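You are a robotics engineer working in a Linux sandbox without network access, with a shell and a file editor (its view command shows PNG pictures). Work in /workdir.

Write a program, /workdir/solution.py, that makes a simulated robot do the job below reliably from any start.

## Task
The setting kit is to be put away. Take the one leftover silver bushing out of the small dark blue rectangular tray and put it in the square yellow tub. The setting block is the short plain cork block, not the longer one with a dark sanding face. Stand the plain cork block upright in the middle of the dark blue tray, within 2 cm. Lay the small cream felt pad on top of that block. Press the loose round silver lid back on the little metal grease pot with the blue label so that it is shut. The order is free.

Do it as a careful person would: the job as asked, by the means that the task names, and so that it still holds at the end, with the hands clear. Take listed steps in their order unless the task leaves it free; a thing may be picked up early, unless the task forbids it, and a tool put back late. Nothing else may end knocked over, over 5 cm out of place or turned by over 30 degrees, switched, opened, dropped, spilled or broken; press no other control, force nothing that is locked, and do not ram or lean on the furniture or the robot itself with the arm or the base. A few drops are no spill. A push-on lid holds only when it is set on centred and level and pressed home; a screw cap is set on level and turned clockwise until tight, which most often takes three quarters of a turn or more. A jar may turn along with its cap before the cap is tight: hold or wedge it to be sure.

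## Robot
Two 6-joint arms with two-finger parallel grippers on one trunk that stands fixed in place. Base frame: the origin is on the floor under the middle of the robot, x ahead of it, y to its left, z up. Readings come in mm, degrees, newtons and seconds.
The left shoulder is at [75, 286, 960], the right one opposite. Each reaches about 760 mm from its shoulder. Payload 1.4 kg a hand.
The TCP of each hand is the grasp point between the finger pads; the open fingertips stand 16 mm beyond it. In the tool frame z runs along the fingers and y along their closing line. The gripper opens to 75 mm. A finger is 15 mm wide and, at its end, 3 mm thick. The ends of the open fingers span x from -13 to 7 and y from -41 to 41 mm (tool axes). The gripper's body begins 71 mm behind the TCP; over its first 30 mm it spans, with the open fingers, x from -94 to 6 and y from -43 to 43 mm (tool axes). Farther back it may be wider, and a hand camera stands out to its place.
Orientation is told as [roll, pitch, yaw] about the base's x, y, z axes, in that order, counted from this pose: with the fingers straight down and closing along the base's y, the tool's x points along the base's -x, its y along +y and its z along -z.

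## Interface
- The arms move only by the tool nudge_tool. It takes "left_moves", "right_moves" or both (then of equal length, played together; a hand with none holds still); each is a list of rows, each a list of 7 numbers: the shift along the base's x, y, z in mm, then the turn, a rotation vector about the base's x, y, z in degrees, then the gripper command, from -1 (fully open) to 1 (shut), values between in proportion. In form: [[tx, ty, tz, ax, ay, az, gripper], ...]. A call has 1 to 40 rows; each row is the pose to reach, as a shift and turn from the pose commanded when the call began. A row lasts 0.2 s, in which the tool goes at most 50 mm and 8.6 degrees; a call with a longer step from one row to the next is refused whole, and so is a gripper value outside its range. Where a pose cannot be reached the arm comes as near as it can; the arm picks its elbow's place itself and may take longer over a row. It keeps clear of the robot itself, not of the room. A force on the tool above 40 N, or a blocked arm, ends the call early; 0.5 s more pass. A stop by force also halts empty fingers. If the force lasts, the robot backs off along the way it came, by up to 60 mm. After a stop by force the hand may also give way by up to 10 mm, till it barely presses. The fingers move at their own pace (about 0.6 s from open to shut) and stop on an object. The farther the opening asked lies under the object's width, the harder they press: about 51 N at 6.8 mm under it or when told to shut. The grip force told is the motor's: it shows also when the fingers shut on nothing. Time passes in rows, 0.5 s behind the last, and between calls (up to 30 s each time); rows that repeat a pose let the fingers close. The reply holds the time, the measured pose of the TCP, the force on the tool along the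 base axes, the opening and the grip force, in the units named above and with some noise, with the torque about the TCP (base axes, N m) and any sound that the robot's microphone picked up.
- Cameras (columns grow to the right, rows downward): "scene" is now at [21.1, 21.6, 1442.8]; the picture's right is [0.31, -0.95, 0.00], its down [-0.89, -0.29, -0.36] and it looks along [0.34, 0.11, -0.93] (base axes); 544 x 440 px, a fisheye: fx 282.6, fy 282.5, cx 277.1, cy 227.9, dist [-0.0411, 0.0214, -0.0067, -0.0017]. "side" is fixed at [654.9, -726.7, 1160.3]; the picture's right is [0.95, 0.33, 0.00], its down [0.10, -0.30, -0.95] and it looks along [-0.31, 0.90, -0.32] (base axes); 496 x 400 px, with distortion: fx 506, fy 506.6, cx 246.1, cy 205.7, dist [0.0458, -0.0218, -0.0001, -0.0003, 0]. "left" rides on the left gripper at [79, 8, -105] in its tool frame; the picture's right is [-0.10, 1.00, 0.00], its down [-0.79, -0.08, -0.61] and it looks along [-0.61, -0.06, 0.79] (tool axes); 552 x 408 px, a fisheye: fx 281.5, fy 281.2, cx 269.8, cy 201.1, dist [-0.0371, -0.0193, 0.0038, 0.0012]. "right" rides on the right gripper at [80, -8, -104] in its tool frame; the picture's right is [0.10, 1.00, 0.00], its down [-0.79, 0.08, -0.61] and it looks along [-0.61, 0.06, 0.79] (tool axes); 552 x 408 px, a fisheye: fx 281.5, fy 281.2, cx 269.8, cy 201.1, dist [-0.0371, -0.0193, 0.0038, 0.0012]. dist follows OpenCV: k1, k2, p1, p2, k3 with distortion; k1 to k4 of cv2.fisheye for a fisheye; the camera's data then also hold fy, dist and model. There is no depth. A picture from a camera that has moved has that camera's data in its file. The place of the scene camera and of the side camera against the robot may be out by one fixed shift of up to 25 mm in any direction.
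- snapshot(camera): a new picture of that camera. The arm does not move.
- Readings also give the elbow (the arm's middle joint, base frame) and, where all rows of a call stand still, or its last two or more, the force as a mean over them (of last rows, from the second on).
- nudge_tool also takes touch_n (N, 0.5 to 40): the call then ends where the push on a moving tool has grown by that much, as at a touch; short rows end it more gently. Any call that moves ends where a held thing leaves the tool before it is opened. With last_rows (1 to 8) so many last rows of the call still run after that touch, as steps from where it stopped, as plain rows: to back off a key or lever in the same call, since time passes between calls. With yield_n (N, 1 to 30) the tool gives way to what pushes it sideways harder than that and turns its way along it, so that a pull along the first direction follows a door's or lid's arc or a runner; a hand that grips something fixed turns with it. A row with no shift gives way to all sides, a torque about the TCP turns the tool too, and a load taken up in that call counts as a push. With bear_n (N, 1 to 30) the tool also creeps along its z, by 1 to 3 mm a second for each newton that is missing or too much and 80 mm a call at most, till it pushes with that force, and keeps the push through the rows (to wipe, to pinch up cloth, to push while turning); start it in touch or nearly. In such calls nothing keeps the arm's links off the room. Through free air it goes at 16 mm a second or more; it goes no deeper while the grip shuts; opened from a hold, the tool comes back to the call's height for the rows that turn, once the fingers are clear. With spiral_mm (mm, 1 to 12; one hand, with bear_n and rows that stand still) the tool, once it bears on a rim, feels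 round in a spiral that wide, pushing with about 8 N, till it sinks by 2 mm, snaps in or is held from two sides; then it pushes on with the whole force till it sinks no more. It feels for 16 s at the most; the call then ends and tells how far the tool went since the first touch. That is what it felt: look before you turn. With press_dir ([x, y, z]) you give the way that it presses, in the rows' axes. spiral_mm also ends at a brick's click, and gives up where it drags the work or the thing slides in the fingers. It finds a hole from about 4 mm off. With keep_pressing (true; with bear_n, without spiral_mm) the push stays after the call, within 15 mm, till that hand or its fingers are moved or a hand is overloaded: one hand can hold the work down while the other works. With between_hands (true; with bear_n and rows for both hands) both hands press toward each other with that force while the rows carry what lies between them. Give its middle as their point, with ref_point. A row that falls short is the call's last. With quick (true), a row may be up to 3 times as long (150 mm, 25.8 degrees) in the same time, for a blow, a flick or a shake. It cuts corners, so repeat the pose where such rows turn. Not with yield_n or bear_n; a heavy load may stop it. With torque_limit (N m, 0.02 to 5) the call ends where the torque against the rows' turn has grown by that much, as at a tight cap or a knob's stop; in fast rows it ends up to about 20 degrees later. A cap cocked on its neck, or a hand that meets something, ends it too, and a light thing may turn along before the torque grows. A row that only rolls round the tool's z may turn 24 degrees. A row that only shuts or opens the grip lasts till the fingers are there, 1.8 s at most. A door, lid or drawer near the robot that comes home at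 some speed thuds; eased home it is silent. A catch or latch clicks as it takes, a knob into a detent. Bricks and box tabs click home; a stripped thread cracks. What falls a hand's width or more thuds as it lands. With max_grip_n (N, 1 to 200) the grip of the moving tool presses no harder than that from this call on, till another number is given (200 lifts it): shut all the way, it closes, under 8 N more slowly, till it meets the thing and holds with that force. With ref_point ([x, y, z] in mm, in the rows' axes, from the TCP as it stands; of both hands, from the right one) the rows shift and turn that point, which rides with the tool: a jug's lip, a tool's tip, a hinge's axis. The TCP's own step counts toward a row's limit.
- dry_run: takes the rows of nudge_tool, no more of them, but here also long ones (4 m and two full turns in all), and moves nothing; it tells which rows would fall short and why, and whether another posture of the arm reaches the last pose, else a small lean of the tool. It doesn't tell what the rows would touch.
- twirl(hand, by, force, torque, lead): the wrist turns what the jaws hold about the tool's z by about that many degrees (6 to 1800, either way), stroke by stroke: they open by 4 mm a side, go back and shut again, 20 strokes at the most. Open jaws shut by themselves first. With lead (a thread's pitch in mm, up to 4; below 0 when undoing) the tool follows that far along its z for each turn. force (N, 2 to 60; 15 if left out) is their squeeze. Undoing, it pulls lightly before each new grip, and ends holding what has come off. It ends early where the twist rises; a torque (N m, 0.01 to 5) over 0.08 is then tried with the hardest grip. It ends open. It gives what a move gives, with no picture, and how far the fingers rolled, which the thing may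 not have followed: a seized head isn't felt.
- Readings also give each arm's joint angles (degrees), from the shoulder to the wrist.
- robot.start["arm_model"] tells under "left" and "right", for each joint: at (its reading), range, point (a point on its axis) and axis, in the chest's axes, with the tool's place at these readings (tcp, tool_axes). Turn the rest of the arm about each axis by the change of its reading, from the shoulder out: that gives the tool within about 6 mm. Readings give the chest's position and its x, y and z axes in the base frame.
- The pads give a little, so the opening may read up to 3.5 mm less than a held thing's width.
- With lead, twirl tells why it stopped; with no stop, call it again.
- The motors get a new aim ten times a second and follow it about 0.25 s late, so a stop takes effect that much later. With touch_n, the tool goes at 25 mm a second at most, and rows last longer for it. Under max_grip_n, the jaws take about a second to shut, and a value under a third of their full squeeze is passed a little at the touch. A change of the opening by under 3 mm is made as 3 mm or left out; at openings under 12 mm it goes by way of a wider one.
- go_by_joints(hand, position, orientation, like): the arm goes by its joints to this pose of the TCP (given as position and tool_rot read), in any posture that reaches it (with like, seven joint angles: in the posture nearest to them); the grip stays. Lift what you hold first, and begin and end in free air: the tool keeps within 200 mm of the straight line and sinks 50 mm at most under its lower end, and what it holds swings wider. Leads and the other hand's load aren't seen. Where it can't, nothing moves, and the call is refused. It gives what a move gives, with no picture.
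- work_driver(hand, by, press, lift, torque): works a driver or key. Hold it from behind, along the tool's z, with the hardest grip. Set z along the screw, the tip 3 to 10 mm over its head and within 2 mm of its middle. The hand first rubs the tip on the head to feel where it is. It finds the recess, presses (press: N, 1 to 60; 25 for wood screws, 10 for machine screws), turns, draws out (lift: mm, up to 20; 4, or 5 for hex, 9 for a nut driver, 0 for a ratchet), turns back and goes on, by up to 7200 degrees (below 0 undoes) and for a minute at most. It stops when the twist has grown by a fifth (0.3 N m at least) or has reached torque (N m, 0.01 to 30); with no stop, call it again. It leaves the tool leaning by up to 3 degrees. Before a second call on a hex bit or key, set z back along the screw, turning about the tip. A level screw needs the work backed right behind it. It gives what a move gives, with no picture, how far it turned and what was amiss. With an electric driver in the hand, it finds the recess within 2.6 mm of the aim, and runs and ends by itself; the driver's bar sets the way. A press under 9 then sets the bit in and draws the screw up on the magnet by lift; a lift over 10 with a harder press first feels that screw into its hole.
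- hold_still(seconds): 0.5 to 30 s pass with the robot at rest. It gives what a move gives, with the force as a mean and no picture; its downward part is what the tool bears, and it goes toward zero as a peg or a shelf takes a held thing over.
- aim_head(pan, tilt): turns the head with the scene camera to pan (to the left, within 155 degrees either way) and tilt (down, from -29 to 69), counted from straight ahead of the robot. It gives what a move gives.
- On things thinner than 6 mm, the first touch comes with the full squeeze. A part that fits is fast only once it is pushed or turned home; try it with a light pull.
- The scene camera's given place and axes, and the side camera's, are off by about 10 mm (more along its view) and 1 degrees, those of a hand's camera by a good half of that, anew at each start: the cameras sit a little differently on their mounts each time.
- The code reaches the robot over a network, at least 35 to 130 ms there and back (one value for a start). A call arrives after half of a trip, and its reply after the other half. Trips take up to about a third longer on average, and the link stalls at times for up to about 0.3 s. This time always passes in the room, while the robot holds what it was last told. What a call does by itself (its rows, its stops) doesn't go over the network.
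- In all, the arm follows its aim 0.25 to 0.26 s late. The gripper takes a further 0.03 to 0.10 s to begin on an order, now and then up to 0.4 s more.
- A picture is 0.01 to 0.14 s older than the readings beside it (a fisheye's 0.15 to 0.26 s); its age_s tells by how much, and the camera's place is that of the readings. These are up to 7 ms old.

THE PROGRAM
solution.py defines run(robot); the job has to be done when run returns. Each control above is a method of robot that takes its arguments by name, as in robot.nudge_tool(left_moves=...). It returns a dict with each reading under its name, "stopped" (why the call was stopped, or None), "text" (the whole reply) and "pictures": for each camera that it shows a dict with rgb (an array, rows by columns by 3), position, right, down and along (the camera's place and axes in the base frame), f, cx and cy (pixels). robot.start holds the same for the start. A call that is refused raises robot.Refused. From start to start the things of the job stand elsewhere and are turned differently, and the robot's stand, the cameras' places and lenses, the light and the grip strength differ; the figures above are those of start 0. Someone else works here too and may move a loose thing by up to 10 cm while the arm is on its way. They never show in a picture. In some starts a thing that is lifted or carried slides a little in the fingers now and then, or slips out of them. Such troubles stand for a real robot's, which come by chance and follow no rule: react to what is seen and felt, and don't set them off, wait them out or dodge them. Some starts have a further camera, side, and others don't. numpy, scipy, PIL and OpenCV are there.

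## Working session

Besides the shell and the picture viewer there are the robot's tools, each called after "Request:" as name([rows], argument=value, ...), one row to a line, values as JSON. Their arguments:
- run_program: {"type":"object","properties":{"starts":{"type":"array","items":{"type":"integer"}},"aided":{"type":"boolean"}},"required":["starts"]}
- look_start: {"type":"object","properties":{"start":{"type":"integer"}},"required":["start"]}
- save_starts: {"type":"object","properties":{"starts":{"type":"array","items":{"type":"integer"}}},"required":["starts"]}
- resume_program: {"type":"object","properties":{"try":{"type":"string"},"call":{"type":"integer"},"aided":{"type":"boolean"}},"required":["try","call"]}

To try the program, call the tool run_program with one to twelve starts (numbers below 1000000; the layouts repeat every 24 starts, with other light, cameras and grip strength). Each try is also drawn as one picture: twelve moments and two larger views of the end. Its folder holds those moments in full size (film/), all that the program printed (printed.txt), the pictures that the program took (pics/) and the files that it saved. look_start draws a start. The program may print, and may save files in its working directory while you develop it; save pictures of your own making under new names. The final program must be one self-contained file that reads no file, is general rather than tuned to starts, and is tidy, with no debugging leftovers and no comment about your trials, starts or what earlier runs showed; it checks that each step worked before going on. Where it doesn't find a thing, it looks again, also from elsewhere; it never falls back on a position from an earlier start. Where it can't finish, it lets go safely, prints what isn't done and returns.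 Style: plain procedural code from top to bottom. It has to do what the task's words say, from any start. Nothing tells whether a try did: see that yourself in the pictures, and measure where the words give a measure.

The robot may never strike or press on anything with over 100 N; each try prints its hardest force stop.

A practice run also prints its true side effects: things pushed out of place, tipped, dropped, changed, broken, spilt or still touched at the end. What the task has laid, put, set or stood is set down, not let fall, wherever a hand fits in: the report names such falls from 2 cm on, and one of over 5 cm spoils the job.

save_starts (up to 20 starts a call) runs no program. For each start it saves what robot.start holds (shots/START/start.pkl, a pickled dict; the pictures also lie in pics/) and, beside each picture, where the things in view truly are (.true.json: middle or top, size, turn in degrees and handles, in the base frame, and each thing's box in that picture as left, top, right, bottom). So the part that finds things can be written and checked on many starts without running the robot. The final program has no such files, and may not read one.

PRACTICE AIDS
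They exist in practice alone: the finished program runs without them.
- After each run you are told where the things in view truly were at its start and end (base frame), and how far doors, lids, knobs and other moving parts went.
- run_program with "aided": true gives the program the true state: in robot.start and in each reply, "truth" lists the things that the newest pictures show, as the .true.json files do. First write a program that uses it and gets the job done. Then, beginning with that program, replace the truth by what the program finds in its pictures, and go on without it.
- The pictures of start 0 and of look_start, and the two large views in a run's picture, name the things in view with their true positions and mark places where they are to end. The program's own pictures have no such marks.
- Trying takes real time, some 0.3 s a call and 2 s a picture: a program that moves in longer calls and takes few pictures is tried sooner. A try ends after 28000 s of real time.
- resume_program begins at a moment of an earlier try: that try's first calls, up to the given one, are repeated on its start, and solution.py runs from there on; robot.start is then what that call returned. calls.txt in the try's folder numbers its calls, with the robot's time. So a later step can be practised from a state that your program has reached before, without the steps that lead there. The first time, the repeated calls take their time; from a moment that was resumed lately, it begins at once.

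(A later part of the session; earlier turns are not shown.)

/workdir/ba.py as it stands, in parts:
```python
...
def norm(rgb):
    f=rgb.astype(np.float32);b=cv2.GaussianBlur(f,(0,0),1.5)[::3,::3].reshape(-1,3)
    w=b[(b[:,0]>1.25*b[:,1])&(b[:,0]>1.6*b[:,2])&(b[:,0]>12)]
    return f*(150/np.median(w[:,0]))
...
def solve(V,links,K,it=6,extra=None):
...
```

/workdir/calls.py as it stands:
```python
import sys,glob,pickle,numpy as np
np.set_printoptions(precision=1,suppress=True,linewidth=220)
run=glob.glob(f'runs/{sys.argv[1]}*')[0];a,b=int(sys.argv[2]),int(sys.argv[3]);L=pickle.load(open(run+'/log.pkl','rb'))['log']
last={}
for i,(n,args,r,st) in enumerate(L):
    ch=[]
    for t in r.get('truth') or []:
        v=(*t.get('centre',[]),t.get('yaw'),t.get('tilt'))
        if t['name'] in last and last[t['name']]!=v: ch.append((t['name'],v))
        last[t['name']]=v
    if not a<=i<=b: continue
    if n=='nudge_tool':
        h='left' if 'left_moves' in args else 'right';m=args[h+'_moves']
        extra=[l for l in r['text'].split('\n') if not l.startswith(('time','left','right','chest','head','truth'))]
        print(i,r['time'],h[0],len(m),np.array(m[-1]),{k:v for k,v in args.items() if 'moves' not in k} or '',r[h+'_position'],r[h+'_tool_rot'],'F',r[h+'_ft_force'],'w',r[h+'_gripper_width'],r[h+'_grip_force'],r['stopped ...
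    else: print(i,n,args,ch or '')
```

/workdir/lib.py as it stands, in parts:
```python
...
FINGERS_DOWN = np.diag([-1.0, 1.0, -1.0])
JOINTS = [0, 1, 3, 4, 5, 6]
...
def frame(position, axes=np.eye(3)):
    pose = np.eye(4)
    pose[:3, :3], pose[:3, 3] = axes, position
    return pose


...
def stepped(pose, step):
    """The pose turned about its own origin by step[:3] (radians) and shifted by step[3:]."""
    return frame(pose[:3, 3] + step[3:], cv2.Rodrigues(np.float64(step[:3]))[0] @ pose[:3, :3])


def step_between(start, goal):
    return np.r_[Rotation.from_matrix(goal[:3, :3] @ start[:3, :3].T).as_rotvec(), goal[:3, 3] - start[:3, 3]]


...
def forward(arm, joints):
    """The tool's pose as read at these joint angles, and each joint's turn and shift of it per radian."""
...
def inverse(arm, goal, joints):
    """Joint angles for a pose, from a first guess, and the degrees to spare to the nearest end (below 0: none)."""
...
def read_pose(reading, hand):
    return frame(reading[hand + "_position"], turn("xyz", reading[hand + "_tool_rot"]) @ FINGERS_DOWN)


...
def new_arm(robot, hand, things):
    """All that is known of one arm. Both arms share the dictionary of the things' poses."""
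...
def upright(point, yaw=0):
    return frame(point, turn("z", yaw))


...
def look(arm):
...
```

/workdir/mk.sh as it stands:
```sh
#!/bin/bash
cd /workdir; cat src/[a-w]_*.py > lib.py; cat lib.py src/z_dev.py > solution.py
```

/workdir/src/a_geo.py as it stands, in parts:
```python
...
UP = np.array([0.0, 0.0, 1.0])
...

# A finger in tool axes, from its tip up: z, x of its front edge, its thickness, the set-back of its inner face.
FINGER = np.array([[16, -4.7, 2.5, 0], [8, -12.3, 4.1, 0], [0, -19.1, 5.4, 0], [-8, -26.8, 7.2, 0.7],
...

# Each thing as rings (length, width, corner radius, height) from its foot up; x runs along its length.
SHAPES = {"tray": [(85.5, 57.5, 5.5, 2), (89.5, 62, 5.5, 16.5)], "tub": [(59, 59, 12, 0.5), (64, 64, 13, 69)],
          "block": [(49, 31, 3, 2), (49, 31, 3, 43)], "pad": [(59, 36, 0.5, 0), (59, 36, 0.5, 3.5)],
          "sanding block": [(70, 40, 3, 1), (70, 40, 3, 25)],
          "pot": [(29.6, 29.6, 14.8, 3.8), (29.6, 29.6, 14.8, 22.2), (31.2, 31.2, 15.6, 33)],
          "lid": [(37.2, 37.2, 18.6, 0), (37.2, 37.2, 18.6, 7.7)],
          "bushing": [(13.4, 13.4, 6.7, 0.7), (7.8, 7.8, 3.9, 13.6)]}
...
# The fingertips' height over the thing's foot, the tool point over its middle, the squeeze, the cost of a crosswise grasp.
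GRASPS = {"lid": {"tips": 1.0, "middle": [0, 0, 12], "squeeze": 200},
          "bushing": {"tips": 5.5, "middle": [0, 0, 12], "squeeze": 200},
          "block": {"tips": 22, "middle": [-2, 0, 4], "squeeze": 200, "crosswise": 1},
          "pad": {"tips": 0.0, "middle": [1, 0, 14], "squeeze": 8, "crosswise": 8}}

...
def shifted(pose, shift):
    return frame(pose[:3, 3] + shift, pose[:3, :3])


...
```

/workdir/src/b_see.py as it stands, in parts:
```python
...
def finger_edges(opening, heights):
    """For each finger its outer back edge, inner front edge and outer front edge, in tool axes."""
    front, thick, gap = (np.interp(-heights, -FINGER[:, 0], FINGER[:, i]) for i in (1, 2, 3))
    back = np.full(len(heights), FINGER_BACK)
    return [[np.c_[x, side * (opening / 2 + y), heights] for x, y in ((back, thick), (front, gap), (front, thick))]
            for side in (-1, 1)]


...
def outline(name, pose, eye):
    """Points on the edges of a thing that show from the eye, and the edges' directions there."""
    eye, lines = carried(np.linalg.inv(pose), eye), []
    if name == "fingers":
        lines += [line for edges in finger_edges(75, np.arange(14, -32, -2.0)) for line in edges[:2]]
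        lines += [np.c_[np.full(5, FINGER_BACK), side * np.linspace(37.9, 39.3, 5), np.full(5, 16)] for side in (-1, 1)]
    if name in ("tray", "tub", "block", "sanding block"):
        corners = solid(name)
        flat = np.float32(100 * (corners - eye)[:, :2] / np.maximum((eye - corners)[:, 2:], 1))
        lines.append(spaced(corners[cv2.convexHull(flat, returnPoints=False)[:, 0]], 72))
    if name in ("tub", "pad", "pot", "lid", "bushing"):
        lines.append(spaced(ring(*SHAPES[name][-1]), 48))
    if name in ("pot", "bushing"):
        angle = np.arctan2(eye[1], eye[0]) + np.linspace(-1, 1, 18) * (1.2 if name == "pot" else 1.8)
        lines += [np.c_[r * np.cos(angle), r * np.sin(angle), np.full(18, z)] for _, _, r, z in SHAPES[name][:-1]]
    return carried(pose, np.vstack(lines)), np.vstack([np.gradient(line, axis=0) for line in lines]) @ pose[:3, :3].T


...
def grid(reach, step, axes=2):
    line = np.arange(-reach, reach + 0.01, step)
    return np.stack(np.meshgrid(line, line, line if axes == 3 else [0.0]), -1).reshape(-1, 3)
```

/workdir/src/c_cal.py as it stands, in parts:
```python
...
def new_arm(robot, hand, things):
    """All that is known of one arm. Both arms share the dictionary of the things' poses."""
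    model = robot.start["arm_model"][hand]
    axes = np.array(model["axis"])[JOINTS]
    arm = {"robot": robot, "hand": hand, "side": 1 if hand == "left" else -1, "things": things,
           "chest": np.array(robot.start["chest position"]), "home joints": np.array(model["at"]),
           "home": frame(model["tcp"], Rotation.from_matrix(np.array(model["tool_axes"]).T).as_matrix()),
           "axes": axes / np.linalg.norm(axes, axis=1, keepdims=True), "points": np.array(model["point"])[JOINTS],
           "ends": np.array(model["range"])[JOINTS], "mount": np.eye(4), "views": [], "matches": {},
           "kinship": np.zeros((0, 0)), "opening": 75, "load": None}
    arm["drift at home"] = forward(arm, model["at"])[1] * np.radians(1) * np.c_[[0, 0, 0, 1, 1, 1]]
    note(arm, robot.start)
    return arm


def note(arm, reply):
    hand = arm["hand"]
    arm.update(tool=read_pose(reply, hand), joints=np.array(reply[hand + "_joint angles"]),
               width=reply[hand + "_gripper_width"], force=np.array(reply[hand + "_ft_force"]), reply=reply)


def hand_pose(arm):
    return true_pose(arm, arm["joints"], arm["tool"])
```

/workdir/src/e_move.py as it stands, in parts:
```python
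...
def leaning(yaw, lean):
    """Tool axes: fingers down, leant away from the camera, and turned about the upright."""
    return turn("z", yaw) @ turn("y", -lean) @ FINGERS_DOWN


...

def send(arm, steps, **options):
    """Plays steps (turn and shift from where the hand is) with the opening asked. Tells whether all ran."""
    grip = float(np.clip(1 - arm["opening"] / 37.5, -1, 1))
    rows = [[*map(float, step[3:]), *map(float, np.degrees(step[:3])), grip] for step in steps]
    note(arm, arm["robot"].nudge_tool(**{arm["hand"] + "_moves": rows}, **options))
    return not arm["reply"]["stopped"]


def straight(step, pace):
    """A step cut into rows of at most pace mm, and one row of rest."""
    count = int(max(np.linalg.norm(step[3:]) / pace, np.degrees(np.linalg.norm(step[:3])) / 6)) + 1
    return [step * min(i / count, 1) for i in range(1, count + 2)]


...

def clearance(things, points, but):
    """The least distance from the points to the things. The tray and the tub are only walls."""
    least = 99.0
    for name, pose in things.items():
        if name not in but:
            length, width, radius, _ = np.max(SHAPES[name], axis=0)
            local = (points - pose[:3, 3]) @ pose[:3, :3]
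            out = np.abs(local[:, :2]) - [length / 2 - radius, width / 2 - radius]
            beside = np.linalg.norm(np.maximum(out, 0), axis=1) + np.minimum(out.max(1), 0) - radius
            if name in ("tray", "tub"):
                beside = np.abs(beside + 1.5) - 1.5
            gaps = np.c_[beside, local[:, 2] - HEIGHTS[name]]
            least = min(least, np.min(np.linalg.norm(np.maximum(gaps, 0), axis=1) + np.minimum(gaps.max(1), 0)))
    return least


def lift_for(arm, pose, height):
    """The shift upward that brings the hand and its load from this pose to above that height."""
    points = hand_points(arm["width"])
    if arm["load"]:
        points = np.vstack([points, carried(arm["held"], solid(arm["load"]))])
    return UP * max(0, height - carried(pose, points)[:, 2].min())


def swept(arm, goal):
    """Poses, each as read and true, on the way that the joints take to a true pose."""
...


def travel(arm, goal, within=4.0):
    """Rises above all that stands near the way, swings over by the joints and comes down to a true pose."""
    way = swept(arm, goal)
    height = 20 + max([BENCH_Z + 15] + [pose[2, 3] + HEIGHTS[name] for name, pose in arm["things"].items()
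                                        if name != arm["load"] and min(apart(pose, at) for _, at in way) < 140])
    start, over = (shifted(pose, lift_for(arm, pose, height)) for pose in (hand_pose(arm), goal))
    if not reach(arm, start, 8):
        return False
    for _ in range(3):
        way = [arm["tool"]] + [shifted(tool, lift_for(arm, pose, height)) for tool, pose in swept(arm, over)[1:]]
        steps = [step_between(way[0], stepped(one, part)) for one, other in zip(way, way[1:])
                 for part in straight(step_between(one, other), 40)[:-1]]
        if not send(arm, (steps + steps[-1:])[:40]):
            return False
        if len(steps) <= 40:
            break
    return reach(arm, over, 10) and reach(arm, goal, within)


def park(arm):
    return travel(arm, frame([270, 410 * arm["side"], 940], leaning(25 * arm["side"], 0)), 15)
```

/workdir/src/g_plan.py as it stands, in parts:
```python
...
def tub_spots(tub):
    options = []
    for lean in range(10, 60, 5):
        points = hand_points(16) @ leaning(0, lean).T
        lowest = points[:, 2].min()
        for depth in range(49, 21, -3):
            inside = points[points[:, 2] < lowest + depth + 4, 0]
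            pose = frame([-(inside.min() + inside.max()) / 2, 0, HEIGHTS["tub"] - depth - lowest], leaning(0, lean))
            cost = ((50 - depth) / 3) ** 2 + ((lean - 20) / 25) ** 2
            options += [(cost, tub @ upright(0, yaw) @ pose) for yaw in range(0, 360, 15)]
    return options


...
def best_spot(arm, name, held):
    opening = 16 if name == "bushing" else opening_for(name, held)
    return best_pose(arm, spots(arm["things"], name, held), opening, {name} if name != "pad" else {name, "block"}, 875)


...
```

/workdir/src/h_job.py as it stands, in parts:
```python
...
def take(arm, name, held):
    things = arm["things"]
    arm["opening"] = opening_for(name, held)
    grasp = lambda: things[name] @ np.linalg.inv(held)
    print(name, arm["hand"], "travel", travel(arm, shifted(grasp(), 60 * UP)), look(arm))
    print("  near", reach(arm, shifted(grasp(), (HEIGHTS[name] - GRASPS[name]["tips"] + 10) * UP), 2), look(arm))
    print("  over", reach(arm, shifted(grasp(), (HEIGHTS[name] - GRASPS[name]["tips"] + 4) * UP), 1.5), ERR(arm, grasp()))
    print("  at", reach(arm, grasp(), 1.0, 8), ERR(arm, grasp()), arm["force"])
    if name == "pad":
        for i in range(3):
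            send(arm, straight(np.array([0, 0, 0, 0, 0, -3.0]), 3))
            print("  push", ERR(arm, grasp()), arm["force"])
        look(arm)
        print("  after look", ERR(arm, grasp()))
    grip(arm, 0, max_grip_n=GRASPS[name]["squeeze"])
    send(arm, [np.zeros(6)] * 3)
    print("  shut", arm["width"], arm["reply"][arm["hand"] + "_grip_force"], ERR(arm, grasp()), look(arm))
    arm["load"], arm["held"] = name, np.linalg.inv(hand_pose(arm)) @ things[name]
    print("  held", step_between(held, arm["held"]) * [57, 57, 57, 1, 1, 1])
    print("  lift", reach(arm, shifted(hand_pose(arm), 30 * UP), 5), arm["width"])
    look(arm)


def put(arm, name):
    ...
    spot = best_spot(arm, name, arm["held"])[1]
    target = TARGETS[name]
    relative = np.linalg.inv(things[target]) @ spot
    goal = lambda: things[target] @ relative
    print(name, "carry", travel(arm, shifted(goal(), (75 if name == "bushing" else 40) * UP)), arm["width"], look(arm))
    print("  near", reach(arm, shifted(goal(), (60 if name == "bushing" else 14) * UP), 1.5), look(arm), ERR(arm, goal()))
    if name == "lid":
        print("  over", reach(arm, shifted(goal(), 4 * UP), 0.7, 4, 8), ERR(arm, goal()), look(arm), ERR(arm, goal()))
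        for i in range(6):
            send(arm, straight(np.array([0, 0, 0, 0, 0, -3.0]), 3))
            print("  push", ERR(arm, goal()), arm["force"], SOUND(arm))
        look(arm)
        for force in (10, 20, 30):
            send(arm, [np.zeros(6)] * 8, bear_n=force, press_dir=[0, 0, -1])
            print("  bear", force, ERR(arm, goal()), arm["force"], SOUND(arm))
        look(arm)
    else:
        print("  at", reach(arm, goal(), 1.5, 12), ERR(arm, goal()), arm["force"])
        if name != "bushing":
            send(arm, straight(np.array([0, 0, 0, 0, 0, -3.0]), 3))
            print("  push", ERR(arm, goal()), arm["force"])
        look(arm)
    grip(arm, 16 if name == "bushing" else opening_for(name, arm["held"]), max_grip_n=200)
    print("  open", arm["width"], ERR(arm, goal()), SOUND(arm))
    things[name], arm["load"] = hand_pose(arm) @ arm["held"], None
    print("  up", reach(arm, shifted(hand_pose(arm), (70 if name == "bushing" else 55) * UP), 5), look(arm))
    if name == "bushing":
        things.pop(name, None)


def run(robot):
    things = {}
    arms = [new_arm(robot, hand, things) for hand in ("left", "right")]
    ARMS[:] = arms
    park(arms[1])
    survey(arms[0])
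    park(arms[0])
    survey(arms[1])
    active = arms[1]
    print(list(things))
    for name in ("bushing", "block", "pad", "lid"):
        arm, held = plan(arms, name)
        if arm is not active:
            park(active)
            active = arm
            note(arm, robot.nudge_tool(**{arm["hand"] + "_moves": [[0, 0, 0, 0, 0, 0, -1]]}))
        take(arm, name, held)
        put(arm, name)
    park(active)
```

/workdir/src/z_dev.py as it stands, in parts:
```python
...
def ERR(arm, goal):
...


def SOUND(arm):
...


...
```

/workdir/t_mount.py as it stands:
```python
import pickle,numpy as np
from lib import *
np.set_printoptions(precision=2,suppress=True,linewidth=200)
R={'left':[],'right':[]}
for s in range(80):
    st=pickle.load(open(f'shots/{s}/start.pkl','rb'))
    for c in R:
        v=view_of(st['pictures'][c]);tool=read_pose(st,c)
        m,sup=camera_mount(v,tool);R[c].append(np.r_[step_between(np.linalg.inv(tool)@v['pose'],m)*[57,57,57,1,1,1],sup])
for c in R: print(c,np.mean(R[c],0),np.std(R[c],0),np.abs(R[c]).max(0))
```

View /tmp/m.png

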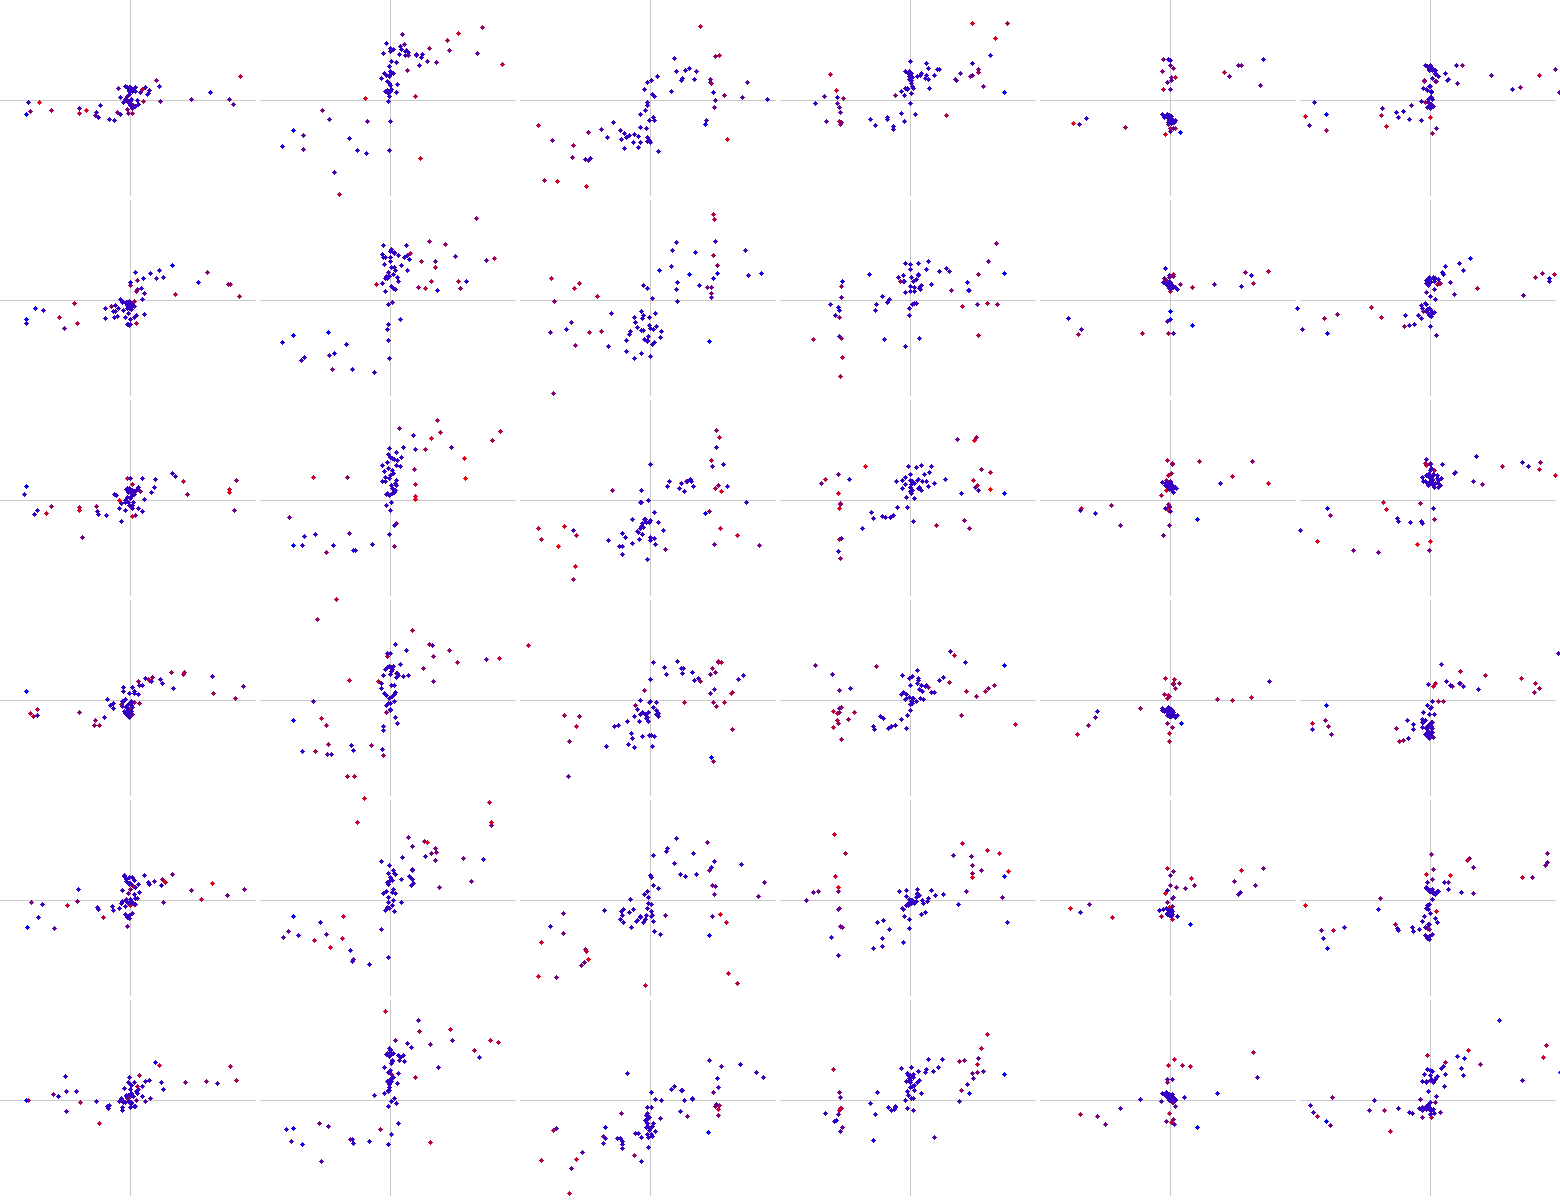

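```bash
cd /workdir; export OMP_NUM_THREADS=1; cat > t_stiff.py <<'E'
import pickle,types,numpy as np,cv2
from lib import *
np.set_printoptions(precision=2,suppress=True,linewidth=200)
def fit(D):
    lag,tau=map(np.array,zip(*D));k=[];e=[]
    for j in range(6):
        p=np.polyfit(np.radians(lag[:,j]),tau[:,j],1);k.append(p[0]);e.append(np.corrcoef(lag[:,j],tau[:,j])[0,1])
    return np.array(k),np.array(e)
def one(arm,r,h,cmd):
    q=inverse(arm,read_pose(r,h),r[h+'_joint angles'])[0];qc=inverse(arm,cmd,q)[0]
    J=forward(arm,q)[1];return (qc-q)[JOINTS],-(J[:3].T@r[h+'_moment']+J[3:].T@r[h+'_ft_force']/1000)
for run in(2,12,15):
    L=pickle.load(open(f'runs/004_start{run}/log.pkl','rb'))
    for h in('right','left'):
        arm=new_arm(types.SimpleNamespace(start=L[0][1]),h,{})
        print(run,h,*fit([one(arm,r,h,frame(c[h][0],c[h][1]@FINGERS_DOWN)) for t,r,c in L if t=='move']))
L=pickle.load(open('runs/007_start0/log.pkl','rb'))['log']
for h in('right','left'):
    arm=new_arm(types.SimpleNamespace(start=L[0][2]),h,{});aim=arm['tool'];D=[]
    for i,(n,a,r,_) in enumerate(L):
        if h+'_moves' in a:
            m=np.array(a[h+'_moves'][-1]);aim=stepped(aim,np.r_[np.radians(m[3:6]),m[:3]])
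            d=one(arm,r,h,aim)
            if i<192: D.append(d)
            if i>183 or 135<i<145: print(i,*d,step_between(read_pose(r,h),aim)*[57,57,57,1,1,1])
    print(h,*fit(D))
E
python3 t_stiff.py
```

```text
2 right [ 21.36 -13.09  92.6  -88.89   2.69   6.04] [ 0.27 -0.28  0.63 -0.51  0.14  0.31]
2 left [ 35.6  -23.75 101.18 -60.62   3.93   7.47] [ 0.49 -0.45  0.74 -0.44  0.17  0.4 ]
12 right [  8.34  -8.48 100.   -59.08  -4.12  12.26] [ 0.13 -0.17  0.62 -0.33 -0.15  0.62]
12 left [10.33 -4.45 86.62  1.56 -4.12  7.37] [ 0.22 -0.08  0.61  0.01 -0.11  0.48]
15 right [ 7.77 -1.51 57.77 12.72 -0.61  5.81] [ 0.2  -0.03  0.46  0.11 -0.02  0.55]
15 left [ 17.1  -21.52 114.45 -72.92   4.28   9.45] [ 0.25 -0.43  0.83 -0.68  0.17  0.52]
right [37.35 35.97 12.65 14.   -0.86 -0.58] [ 0.33  0.57  0.18  0.19 -0.03 -0.02]
136 [-0.28 -0.05 -0.06 -0.26 -0.41 -0.35] [-0.56 -0.93 -1.34 -1.1   0.17 -0.01] [-0.42 -0.13 -0.19  2.11  0.57  0.94]
137 [-0.13 -0.35 -0.05  0.03 -0.33 -0.33] [-0.37  0.61  1.52  1.51  0.1  -0.13] [-0.35 -0.18 -0.3   0.9   0.    3.39]
138 [ 0.01 -0.53 -0.27  0.47 -0.04 -0.05] [-0.13  0.27  1.06  1.16 -0.01 -0.12] [-0.2  -0.25 -0.08  0.09 -0.31  5.87]
139 [ 0.06 -0.8  -0.29  0.43 -0.07  0.2 ] [-0.49  0.1   0.42  0.48  0.14 -0.03] [-0.5  -0.47  0.1   0.39 -1.42  8.53]
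141 [ 0.17 -0.4   0.05 -0.26  0.02  0.24] [-0.56 -0.09  0.57  0.74  0.2  -0.05] [-0.41 -0.48  0.06  0.45 -2.45  3.62]
142 [ 0.21  0.19 -0.29  0.08  0.15  0.24] [ 0.33  0.47  0.37  0.16 -0.12  0.07] [ 0.02 -0.07  0.07 -0.46 -1.79 -0.23]
143 [ 0.13  0.55 -0.09 -0.06  0.11  0.21] [ 0.16 -1.3  -2.09 -1.77 -0.03  0.07] [ 0.24  0.3   0.11 -1.04 -0.6  -4.53]
144 [ 0.07  0.66  0.11 -0.01  0.18  0.2 ] [ 0.57  0.14 -0.76 -1.01 -0.21  0.08] [ 0.51  0.56  0.18 -1.72  0.84 -6.63]
185 [ 0.08  0.9   0.3  -0.41 -0.11  0.26] [ 0.16  0.55  0.13 -0.2  -0.11  0.1 ] [ 0.2   0.76  0.16 -2.68  0.1  -7.15]
186 [ 0.07  1.2   0.51 -0.82 -0.13  0.25] [-0.06  0.88  0.19 -0.3  -0.01  0.01] [ 0.24  0.86  0.16 -3.08  0.4  -9.95]
187 [-0.    1.28  0.39 -0.36  0.12  0.19] [ 0.08  0.66  0.25 -0.17 -0.03  0.04] [  0.66   1.12   0.21  -3.88   2.2  -10.05]
188 [-0.03  1.41  0.48 -0.58  0.12  0.16] [ 0.15  2.22  1.38  0.04 -0.07  0.05] [  0.66   1.12   0.21  -3.88   2.4  -11.25]
189 [ 0.01  1.69  0.73 -1.12  0.13  0.21] [-0.01  2.14  1.12 -0.18  0.03  0.05] [  0.66   1.12   0.21  -4.18   2.2  -14.15]
190 [ 0.01  1.97  0.99 -1.65  0.13  0.21] [-0.23  2.4   1.29 -0.18  0.08 -0.01] [  0.66   1.12   0.21  -4.38   2.3  -16.95]
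192 [ 0.01  1.88  0.78 -1.26  0.02  0.2 ] [ 0.2   4.31  2.02 -0.56 -0.13  0.05] [  0.6    1.25   0.19  -4.58   2.1  -15.55]
193 [-0.01  1.76  0.68 -0.94  0.    0.18] [ 0.12  6.36  2.31 -1.38 -0.04  0.02] [  0.64   1.34   0.19  -4.88   2.4  -14.35]
194 [-0.02  1.53  0.7  -0.64 -0.01  0.17] [ 0.31  9.74  3.49 -1.93 -0.13  0.06] [  0.67   1.44   0.19  -5.58   2.8  -12.95]
196 [ 0.11  2.05  0.97 -3.52  0.11  0.27] [ 0.49 -0.28 -0.78 -0.52 -0.19  0.08] [ -0.17  -0.48   0.17   2.32  -1.9  -17.45]
197 [-0.1  -5.6  -4.97  9.25 -0.03  0.16] [ 0.21 -1.05 -0.54  0.07 -0.11  0.07] [-0.64 -1.15  0.24  5.42 -2.2  57.05]
198 [-0.14 -2.6  -8.52 10.21 -0.19  0.03] [ 0.39 -0.45  0.4   0.69 -0.2   0.03] [-0.58 -0.73  0.14  3.46 -1.25 54.17]
200 [-0.05 -1.06 -9.9  11.02 -0.18  0.08] [-0.07  0.38  1.32  0.87 -0.01 -0.03] [-0.19 -0.03  0.12 -1.3  -1.08 48.38]
left [32.07 61.97 77.83 -5.65  2.51  9.09] [ 0.26  0.73  0.58 -0.09  0.12  0.39]
```

```bash
cd /workdir; export OMP_NUM_THREADS=1; python3 - <<'E'
import numpy as np
F=np.array([[16, -4.7, 2.5, 0], [8, -12.3, 4.1, 0], [0, -19.1, 5.4, 0], [-8, -26.8, 7.2, 0.7],[-16, -33.8, 9.3, 1.1], [-26, -43.3, 13.9, 1.8], [-36, -53, 18, 2.4], [-46, -70, 23, 3],[-54, -96, 27, 3], [-71, -96, 29, 3]])
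k=1.0237
print(np.round(np.c_[-105+k*(F[:,0]+102.2),79+k*(F[:,1]-79),k*(37.5+F[:,2])-37.5,k*(37.5+F[:,3])-37.5],1).tolist())
s=open('src/a_geo.py').read()
old=s[s.index('# A finger in tool axes'):s.index('# Each thing as rings')]
new='''# A finger in tool axes, from its tip up: z, x of its front edge, and how far its outer and inner face lie out.
FINGER = np.array([[16, -6.7, 3.4, 0.9], [7.8, -14.5, 5.1, 0.9], [-0.4, -21.4, 6.4, 0.9], [-8.6, -29.3, 8.3, 1.6],
                   [-16.8, -36.5, 10.4, 2], [-27, -46.2, 15.1, 2.7], [-37.2, -56.1, 19.3, 3.3], [-47.5, -73, 24, 4],
                   [-55.5, -96, 28, 4], [-71, -96, 30, 4]])
FINGER_BACK = 5.3

# The joints' friction as the lag in degrees that sets them going, and their stiffness in N m per radian.
FRICTION = np.array([0.18, 0.6, 0.42, 0.27, 0.25, 0.3])
STIFFNESS = np.array([80, 80, 80, 10, 10, 10])

'''
s=s.replace(old,new)
s=s.replace('"middle": [0, 0, 12]','"middle": [-1.5, 0, 12]').replace('[-2, 0, 4]','[-4, 0, 4]').replace('[1, 0, 14]','[0, 0, 14]')
open('src/a_geo.py','w').write(s)
s=open('src/b_see.py').read()
s=s.replace('np.linspace(37.9, 39.3, 5)','np.linspace(38.8, 40.2, 5)')
open('src/b_see.py','w').write(s)

s=open('src/e_move.py').read()
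old=s[s.index('def send'):s.index('def clearance')]
new='''def send(arm, aims, pace=40, **options):
    """Aims at these poses (as read) in turn, at most pace mm a row, with the opening asked. Tells whether all ran."""
    poses, grip = [arm["aim"]], float(np.clip(1 - arm["opening"] / 37.5, -1, 1))
    for aim in aims:
        start, step = poses[-1], step_between(poses[-1], aim)
        count = int(max(np.linalg.norm(step[3:]) / pace, np.degrees(np.linalg.norm(step[:3])) / min(7, pace / 3))) + 1
        poses += [stepped(start, step * (i + 1) / count) for i in range(count)]
    poses = poses[1:] + poses[-1:]
    for first in range(0, len(poses), 40):
        steps = [step_between(arm["aim"], pose) for pose in poses[first:first + 40]]
        rows = [[*map(float, step[3:]), *map(float, np.degrees(step[:3])), grip] for step in steps]
        reply = arm["robot"].nudge_tool(**{arm["hand"] + "_moves": rows}, **options)
        note(arm, reply)
        if reply["stopped"] or "out of reach" in reply["text"]:
            arm["aim"] = arm["tool"]
            return False
        arm["aim"] = stepped(arm["aim"], steps[-1])
    return True


def joint_lag(arm):
    """By how many degrees the joints trail their aim, and their turn and shift of the tool per degree."""
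    rates = forward(arm, arm["joints"])[1] * np.radians(1)
    return np.linalg.solve(rates, step_between(arm["tool"], arm["aim"])), rates


def reach(arm, goal, within=3.0, pace=25, tries=5):
    """Goes straight to a true pose, leading each joint by its friction. Tells whether it got there."""
    for attempt in range(tries + 1):
        step = step_between(hand_pose(arm), goal)
        if np.linalg.norm(step[3:]) < within and np.degrees(np.linalg.norm(step[:3])) < 0.5 + within / 2:
            return True
        lag, rates = joint_lag(arm)
        need = np.linalg.solve(rates, step)
        if attempt == 0:
            lag = np.clip(lag, -1.4 * FRICTION, 1.4 * FRICTION)
        lag += np.tanh(need / 0.25) * np.maximum(0, FRICTION - lag * np.sign(need))
        start = stepped(arm["tool"], rates @ lag)
        if attempt == tries or not send(arm, [start, stepped(start, step)], pace):
            return False


def press(arm, newtons):
    """Bears straight down with about this force where the hand is, by the joints' springiness."""
    rates = forward(arm, arm["joints"])[1]
    aim = stepped(arm["tool"], rates @ (rates[5] * -newtons / 1000 / STIFFNESS))
    return send(arm, [aim, aim], 8)


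def grip(arm, opening, **options):
    arm["opening"] = opening
    return send(arm, [arm["aim"]], **options)


def finger_points(opening):
    edges = [line for lines in finger_edges(opening, np.arange(16, -71, -3.0)) for line in lines]
    return np.vstack(edges + [(edges[i] + edges[i + 2]) / 2 for i in (0, 3)])


def hand_points(opening):
    """Points on the fingers, the gripper's body, the camera and its stalk, in tool axes."""
    body = np.stack(np.meshgrid(np.linspace(-96, 8, 7), np.linspace(-45, 45, 6), [-71, -101]), -1).reshape(-1, 3)
    camera = [grid(1, 1, 3) * [16, 24, 16] + [x, 0, z] for x, z in ((79, -105), (45, -120), (20, -125))]
    return np.vstack([finger_points(opening), body, *camera])


'''
s=s.replace(old,new)
old=s[s.index('    for _ in range(3):\n        way = [arm["tool"]]'):s.index('def park')]
new='''    if not send(arm, [shifted(tool, lift_for(arm, pose, height)) for tool, pose in swept(arm, over)[1:]]):
        return False
    lag, rates = joint_lag(arm)
    arm["aim"] = stepped(arm["tool"], rates @ np.clip(lag, -2.5 * FRICTION, 2.5 * FRICTION))
    return reach(arm, over, 10) and reach(arm, goal, within)


'''
s=s.replace(old,new)
open('src/e_move.py','w').write(s)
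s=open('src/c_cal.py').read()
s=s.replace('''    note(arm, robot.start)
    return arm''','''    note(arm, robot.start)
    arm["aim"] = arm["tool"]
    return arm''')
open('src/c_cal.py','w').write(s)
s=open('src/g_plan.py').read()
s=s.replace("points = hand_points(16) @ leaning(0, lean).T","points = finger_points(16) @ leaning(0, lean).T")
open('src/g_plan.py','w').write(s)
s=open('src/h_job.py').read()
s=s.replace('''        for i in range(3):
            send(arm, straight(np.array([0, 0, 0, 0, 0, -3.0]), 3))
            print("  push", ERR(arm, grasp()), arm["force"])
''','''        for f in (3, 6, 2):
            press(arm, f)
            print("  push", f, ERR(arm, grasp()), arm["force"])
''').replace('''    send(arm, [np.zeros(6)] * 3)
''','')
old=s[s.index('        for i in range(6):'):s.index('    else:\n        print("  at"')]
new='''        print("  seat", reach(arm, shifted(goal(), -2 * UP), 0.7, 3, 2), ERR(arm, goal()), arm["force"])
        for force in (3, 5, 8, 12, 16, 22, 28, 1):
            press(arm, force)
            print("  press", force, ERR(arm, goal()), arm["force"], SOUND(arm))
        look(arm)
'''
s=s.replace(old,new)
s=s.replace('''            send(arm, straight(np.array([0, 0, 0, 0, 0, -3.0]), 3))
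''','''            press(arm, 3)
''').replace('''            note(arm, robot.nudge_tool(**{arm["hand"] + "_moves": [[0, 0, 0, 0, 0, 0, -1]]}))
''','''            grip(arm, 75)
''')
open('src/h_job.py','w').write(s)
s=open('calls.py').read()
s=s.replace("        if t['name'] in last and","        if t['name']!='guitar pick' and t['name'] in last and")
open('calls.py','w').write(s)
E
./mk.sh; python3 t_mount.py; python3 t_plan.py 0 1 2 3 4 5 6 7 8 9 10 11 12 13 14 15 16 17 18 19 20 21 22 23 | grep -E "bushing|NONE"
```

```text
[[16.0, -6.7, 3.4, 0.9], [7.8, -14.5, 5.1, 0.9], [-0.4, -21.4, 6.4, 0.9], [-8.6, -29.3, 8.3, 1.6], [-16.8, -36.5, 10.4, 2.0], [-27.0, -46.2, 15.1, 2.7], [-37.2, -56.1, 19.3, 3.3], [-47.5, -73.5, 24.4, 4.0], [-55.7, -100.1, 28.5, 4.0], [-73.1, -100.1, 30.6, 4.0]]
left [-0.12  0.08  0.05  0.53  0.56 -1.15  0.98] [0.24 0.2  0.17 5.3  3.94 5.87 0.02] [ 0.68  0.6   0.48 18.44  9.72 17.49  1.  ]
right [-0.18  0.17  0.   -0.62 -0.78  0.63  0.98] [0.22 0.18 0.17 4.95 3.9  5.54 0.02] [ 0.93  0.87  0.51 11.66 10.15 17.6   1.  ]
0 bushing  right twist   29 lean  20 z 790 spare  32 op 35 -> twist   22 lean  30 z 804 spare  26 cost 10.6 gap 2.5 t 1.6 fall 20
1 bushing  right twist    6 lean  10 z 790 spare  42 op 35 -> twist  -44 lean  20 z 801 spare  19 cost 7.4 gap 2.3 t 4.9 fall 17
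2 bushing  right twist   94 lean  10 z 790 spare  26 op 35 -> twist   40 lean  20 z 801 spare  17 cost 7.3 gap 2.3 t 4.2 fall 17
3 bushing  right twist  -28 lean  10 z 790 spare  18 op 35 -> twist   -4 lean  25 z 804 spare  35 cost 8.6 gap 3.6 t 1.5 fall 20
4 bushing  right twist   28 lean  20 z 790 spare  33 op 35 -> twist    3 lean  35 z 806 spare  41 cost 15.9 gap 2.7 t 4.3 fall 23
5 bushing  right twist  -45 lean  10 z 790 spare  18 op 35 -> twist    2 lean  15 z 801 spare  25 cost 6.2 gap 2.8 t 2.6 fall 17
6 bushing  right twist   20 lean  20 z 790 spare  38 op 35 -> twist  -15 lean  45 z 811 spare  29 cost 33.8 gap 2.8 t 2.6 fall 29
7 bushing  right twist  -26 lean  20 z 790 spare  52 op 35 -> twist  -20 lean  20 z 801 spare  22 cost 7.0 gap 2.3 t 3.2 fall 17
8 bushing  right twist   -7 lean  10 z 790 spare  32 op 35 -> twist  -16 lean  15 z 801 spare  28 cost 6.2 gap 2.8 t 4.2 fall 17
9 bushing  right twist   18 lean  10 z 790 spare  35 op 35 -> twist    9 lean  15 z 801 spare  15 cost 6.2 gap 2.8 t 4.8 fall 17
10 bushing  right twist   59 lean  10 z 790 spare  38 op 35 -> twist  -20 lean  15 z 801 spare  16 cost 6.3 gap 2.8 t 4.7 fall 17
11 bushing  right twist   33 lean  10 z 790 spare  41 op 35 -> twist  -41 lean  15 z 801 spare  26 cost 6.5 gap 2.8 t 5.2 fall 17
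12 bushing  right twist  -68 lean  30 z 790 spare  16 op 35 -> twist  -33 lean  40 z 809 spare  32 cost 23.7 gap 3.0 t 5.2 fall 26
13 bushing  right twist   71 lean  10 z 790 spare  12 op 35 -> twist    9 lean  30 z 804 spare  39 cost 10.5 gap 2.5 t 1.5 fall 20
14 bushing  right twist   77 lean  10 z 790 spare  31 op 35 -> twist   37 lean  25 z 804 spare  24 cost 8.9 gap 3.6 t 5.3 fall 20
15 bushing  right twist  -66 lean  20 z 790 spare  36 op 35 -> twist   -6 lean  25 z 804 spare  33 cost 8.6 gap 3.6 t 1.5 fall 20
16 bushing  right twist   -8 lean  10 z 790 spare  38 op 35 -> twist  -44 lean  15 z 801 spare  16 cost 6.6 gap 2.8 t 4.5 fall 17
17 bushing  right twist   64 lean  10 z 790 spare  32 op 35 -> twist  -22 lean  15 z 801 spare  32 cost 6.3 gap 2.8 t 4.7 fall 17
18 bushing  right twist  -20 lean  10 z 790 spare  24 op 35 -> twist   10 lean  25 z 804 spare  34 cost 8.7 gap 3.6 t 1.5 fall 20
19 bushing  right twist  -45 lean  10 z 790 spare  34 op 35 -> twist   12 lean  15 z 801 spare  16 cost 6.2 gap 2.8 t 1.4 fall 17
20 bushing  right twist   82 lean  20 z 790 spare   6 op 35 -> twist   31 lean  15 z 801 spare  25 cost 6.4 gap 2.8 t 1.7 fall 16
21 bushing  right twist  -22 lean  10 z 790 spare  39 op 35 -> twist  -25 lean  25 z 804 spare  27 cost 8.8 gap 3.6 t 4.6 fall 20
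22 bushing  right twist  -32 lean  10 z 790 spare  33 op 35 -> twist  -10 lean  35 z 806 spare  37 cost 16.0 gap 2.7 t 1.7 fall 23
23 bushing  right twist   52 lean  10 z 790 spare  40 op 35 -> twist    1 lean  20 z 801 spare  30 cost 7.0 gap 2.3 t 1.7 fall 17
```

```bash
cd /workdir; export OMP_NUM_THREADS=1; python3 - <<'E'
s=open('src/e_move.py').read()
old=s[s.index('            length, width, radius, _ = np.max'):s.index('            gaps = np.c_')]
new='''            local, rings = (points - pose[:3, 3]) @ pose[:3, :3], np.array(SHAPES[name])
            length, width, radius = (np.interp(local[:, 2], rings[:, 3], rings[:, i]) for i in range(3))
            out = np.abs(local[:, :2]) - np.c_[length / 2 - radius, width / 2 - radius]
            beside = np.linalg.norm(np.maximum(out, 0), axis=1) + np.minimum(out.max(1), 0) - radius
            if name in ("tray", "tub"):
                beside = np.abs(beside + 1) - 1
'''
s=s.replace(old,new)
open('src/e_move.py','w').write(s)
s=open('src/g_plan.py').read()
s=s.replace("finger_points(16)","finger_points(14)").replace('opening = 16 if','opening = 14 if').replace("range(49, 21, -3)","range(48, 23, -2)").replace("((50 - depth) / 3) ** 2","((50 - depth) / 4) ** 2")
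s=s.replace("options += [(cost, tub @ upright(0, yaw) @ pose) for yaw in range(0, 360, 15)]","options += [(cost, tub @ upright(0, yaw) @ pose) for yaw in range(0, 360, 15)]")
open('src/g_plan.py','w').write(s)
s=open('src/a_geo.py').read()
s=s.replace('"tips": 5.5','"tips": 6.5')
open('src/a_geo.py','w').write(s)
s=open('src/h_job.py').read()
s=s.replace('grip(arm, 16 if','grip(arm, 14 if')
open('src/h_job.py','w').write(s)
E
./mk.sh; python3 t_plan.py 0 1 4 6 12 | grep -E "bushing|NONE"
```

```text
0 bushing  right twist   29 lean  20 z 791 spare  32 op 35 -> twist   22 lean  30 z 803 spare  26 cost 5.6 gap 3.1 t 2.4 fall 18
1 bushing  right twist    6 lean  10 z 791 spare  42 op 35 -> twist  -44 lean  20 z 803 spare  19 cost 3.9 gap 4.4 t 7.4 fall 18
4 bushing  right twist   28 lean  20 z 791 spare  33 op 35 -> twist    3 lean  35 z 802 spare  40 cost 7.1 gap 1.8 t 6.7 fall 18
6 bushing  right twist   20 lean  10 z 791 spare  15 op 35 -> twist  -15 lean  45 z 807 spare  25 cost 15.1 gap 1.7 t 4.0 fall 25
12 bushing  right twist  -68 lean  30 z 791 spare  16 op 35 -> twist  -33 lean  40 z 804 spare  29 cost 10.5 gap 1.7 t 8.1 fall 20
```

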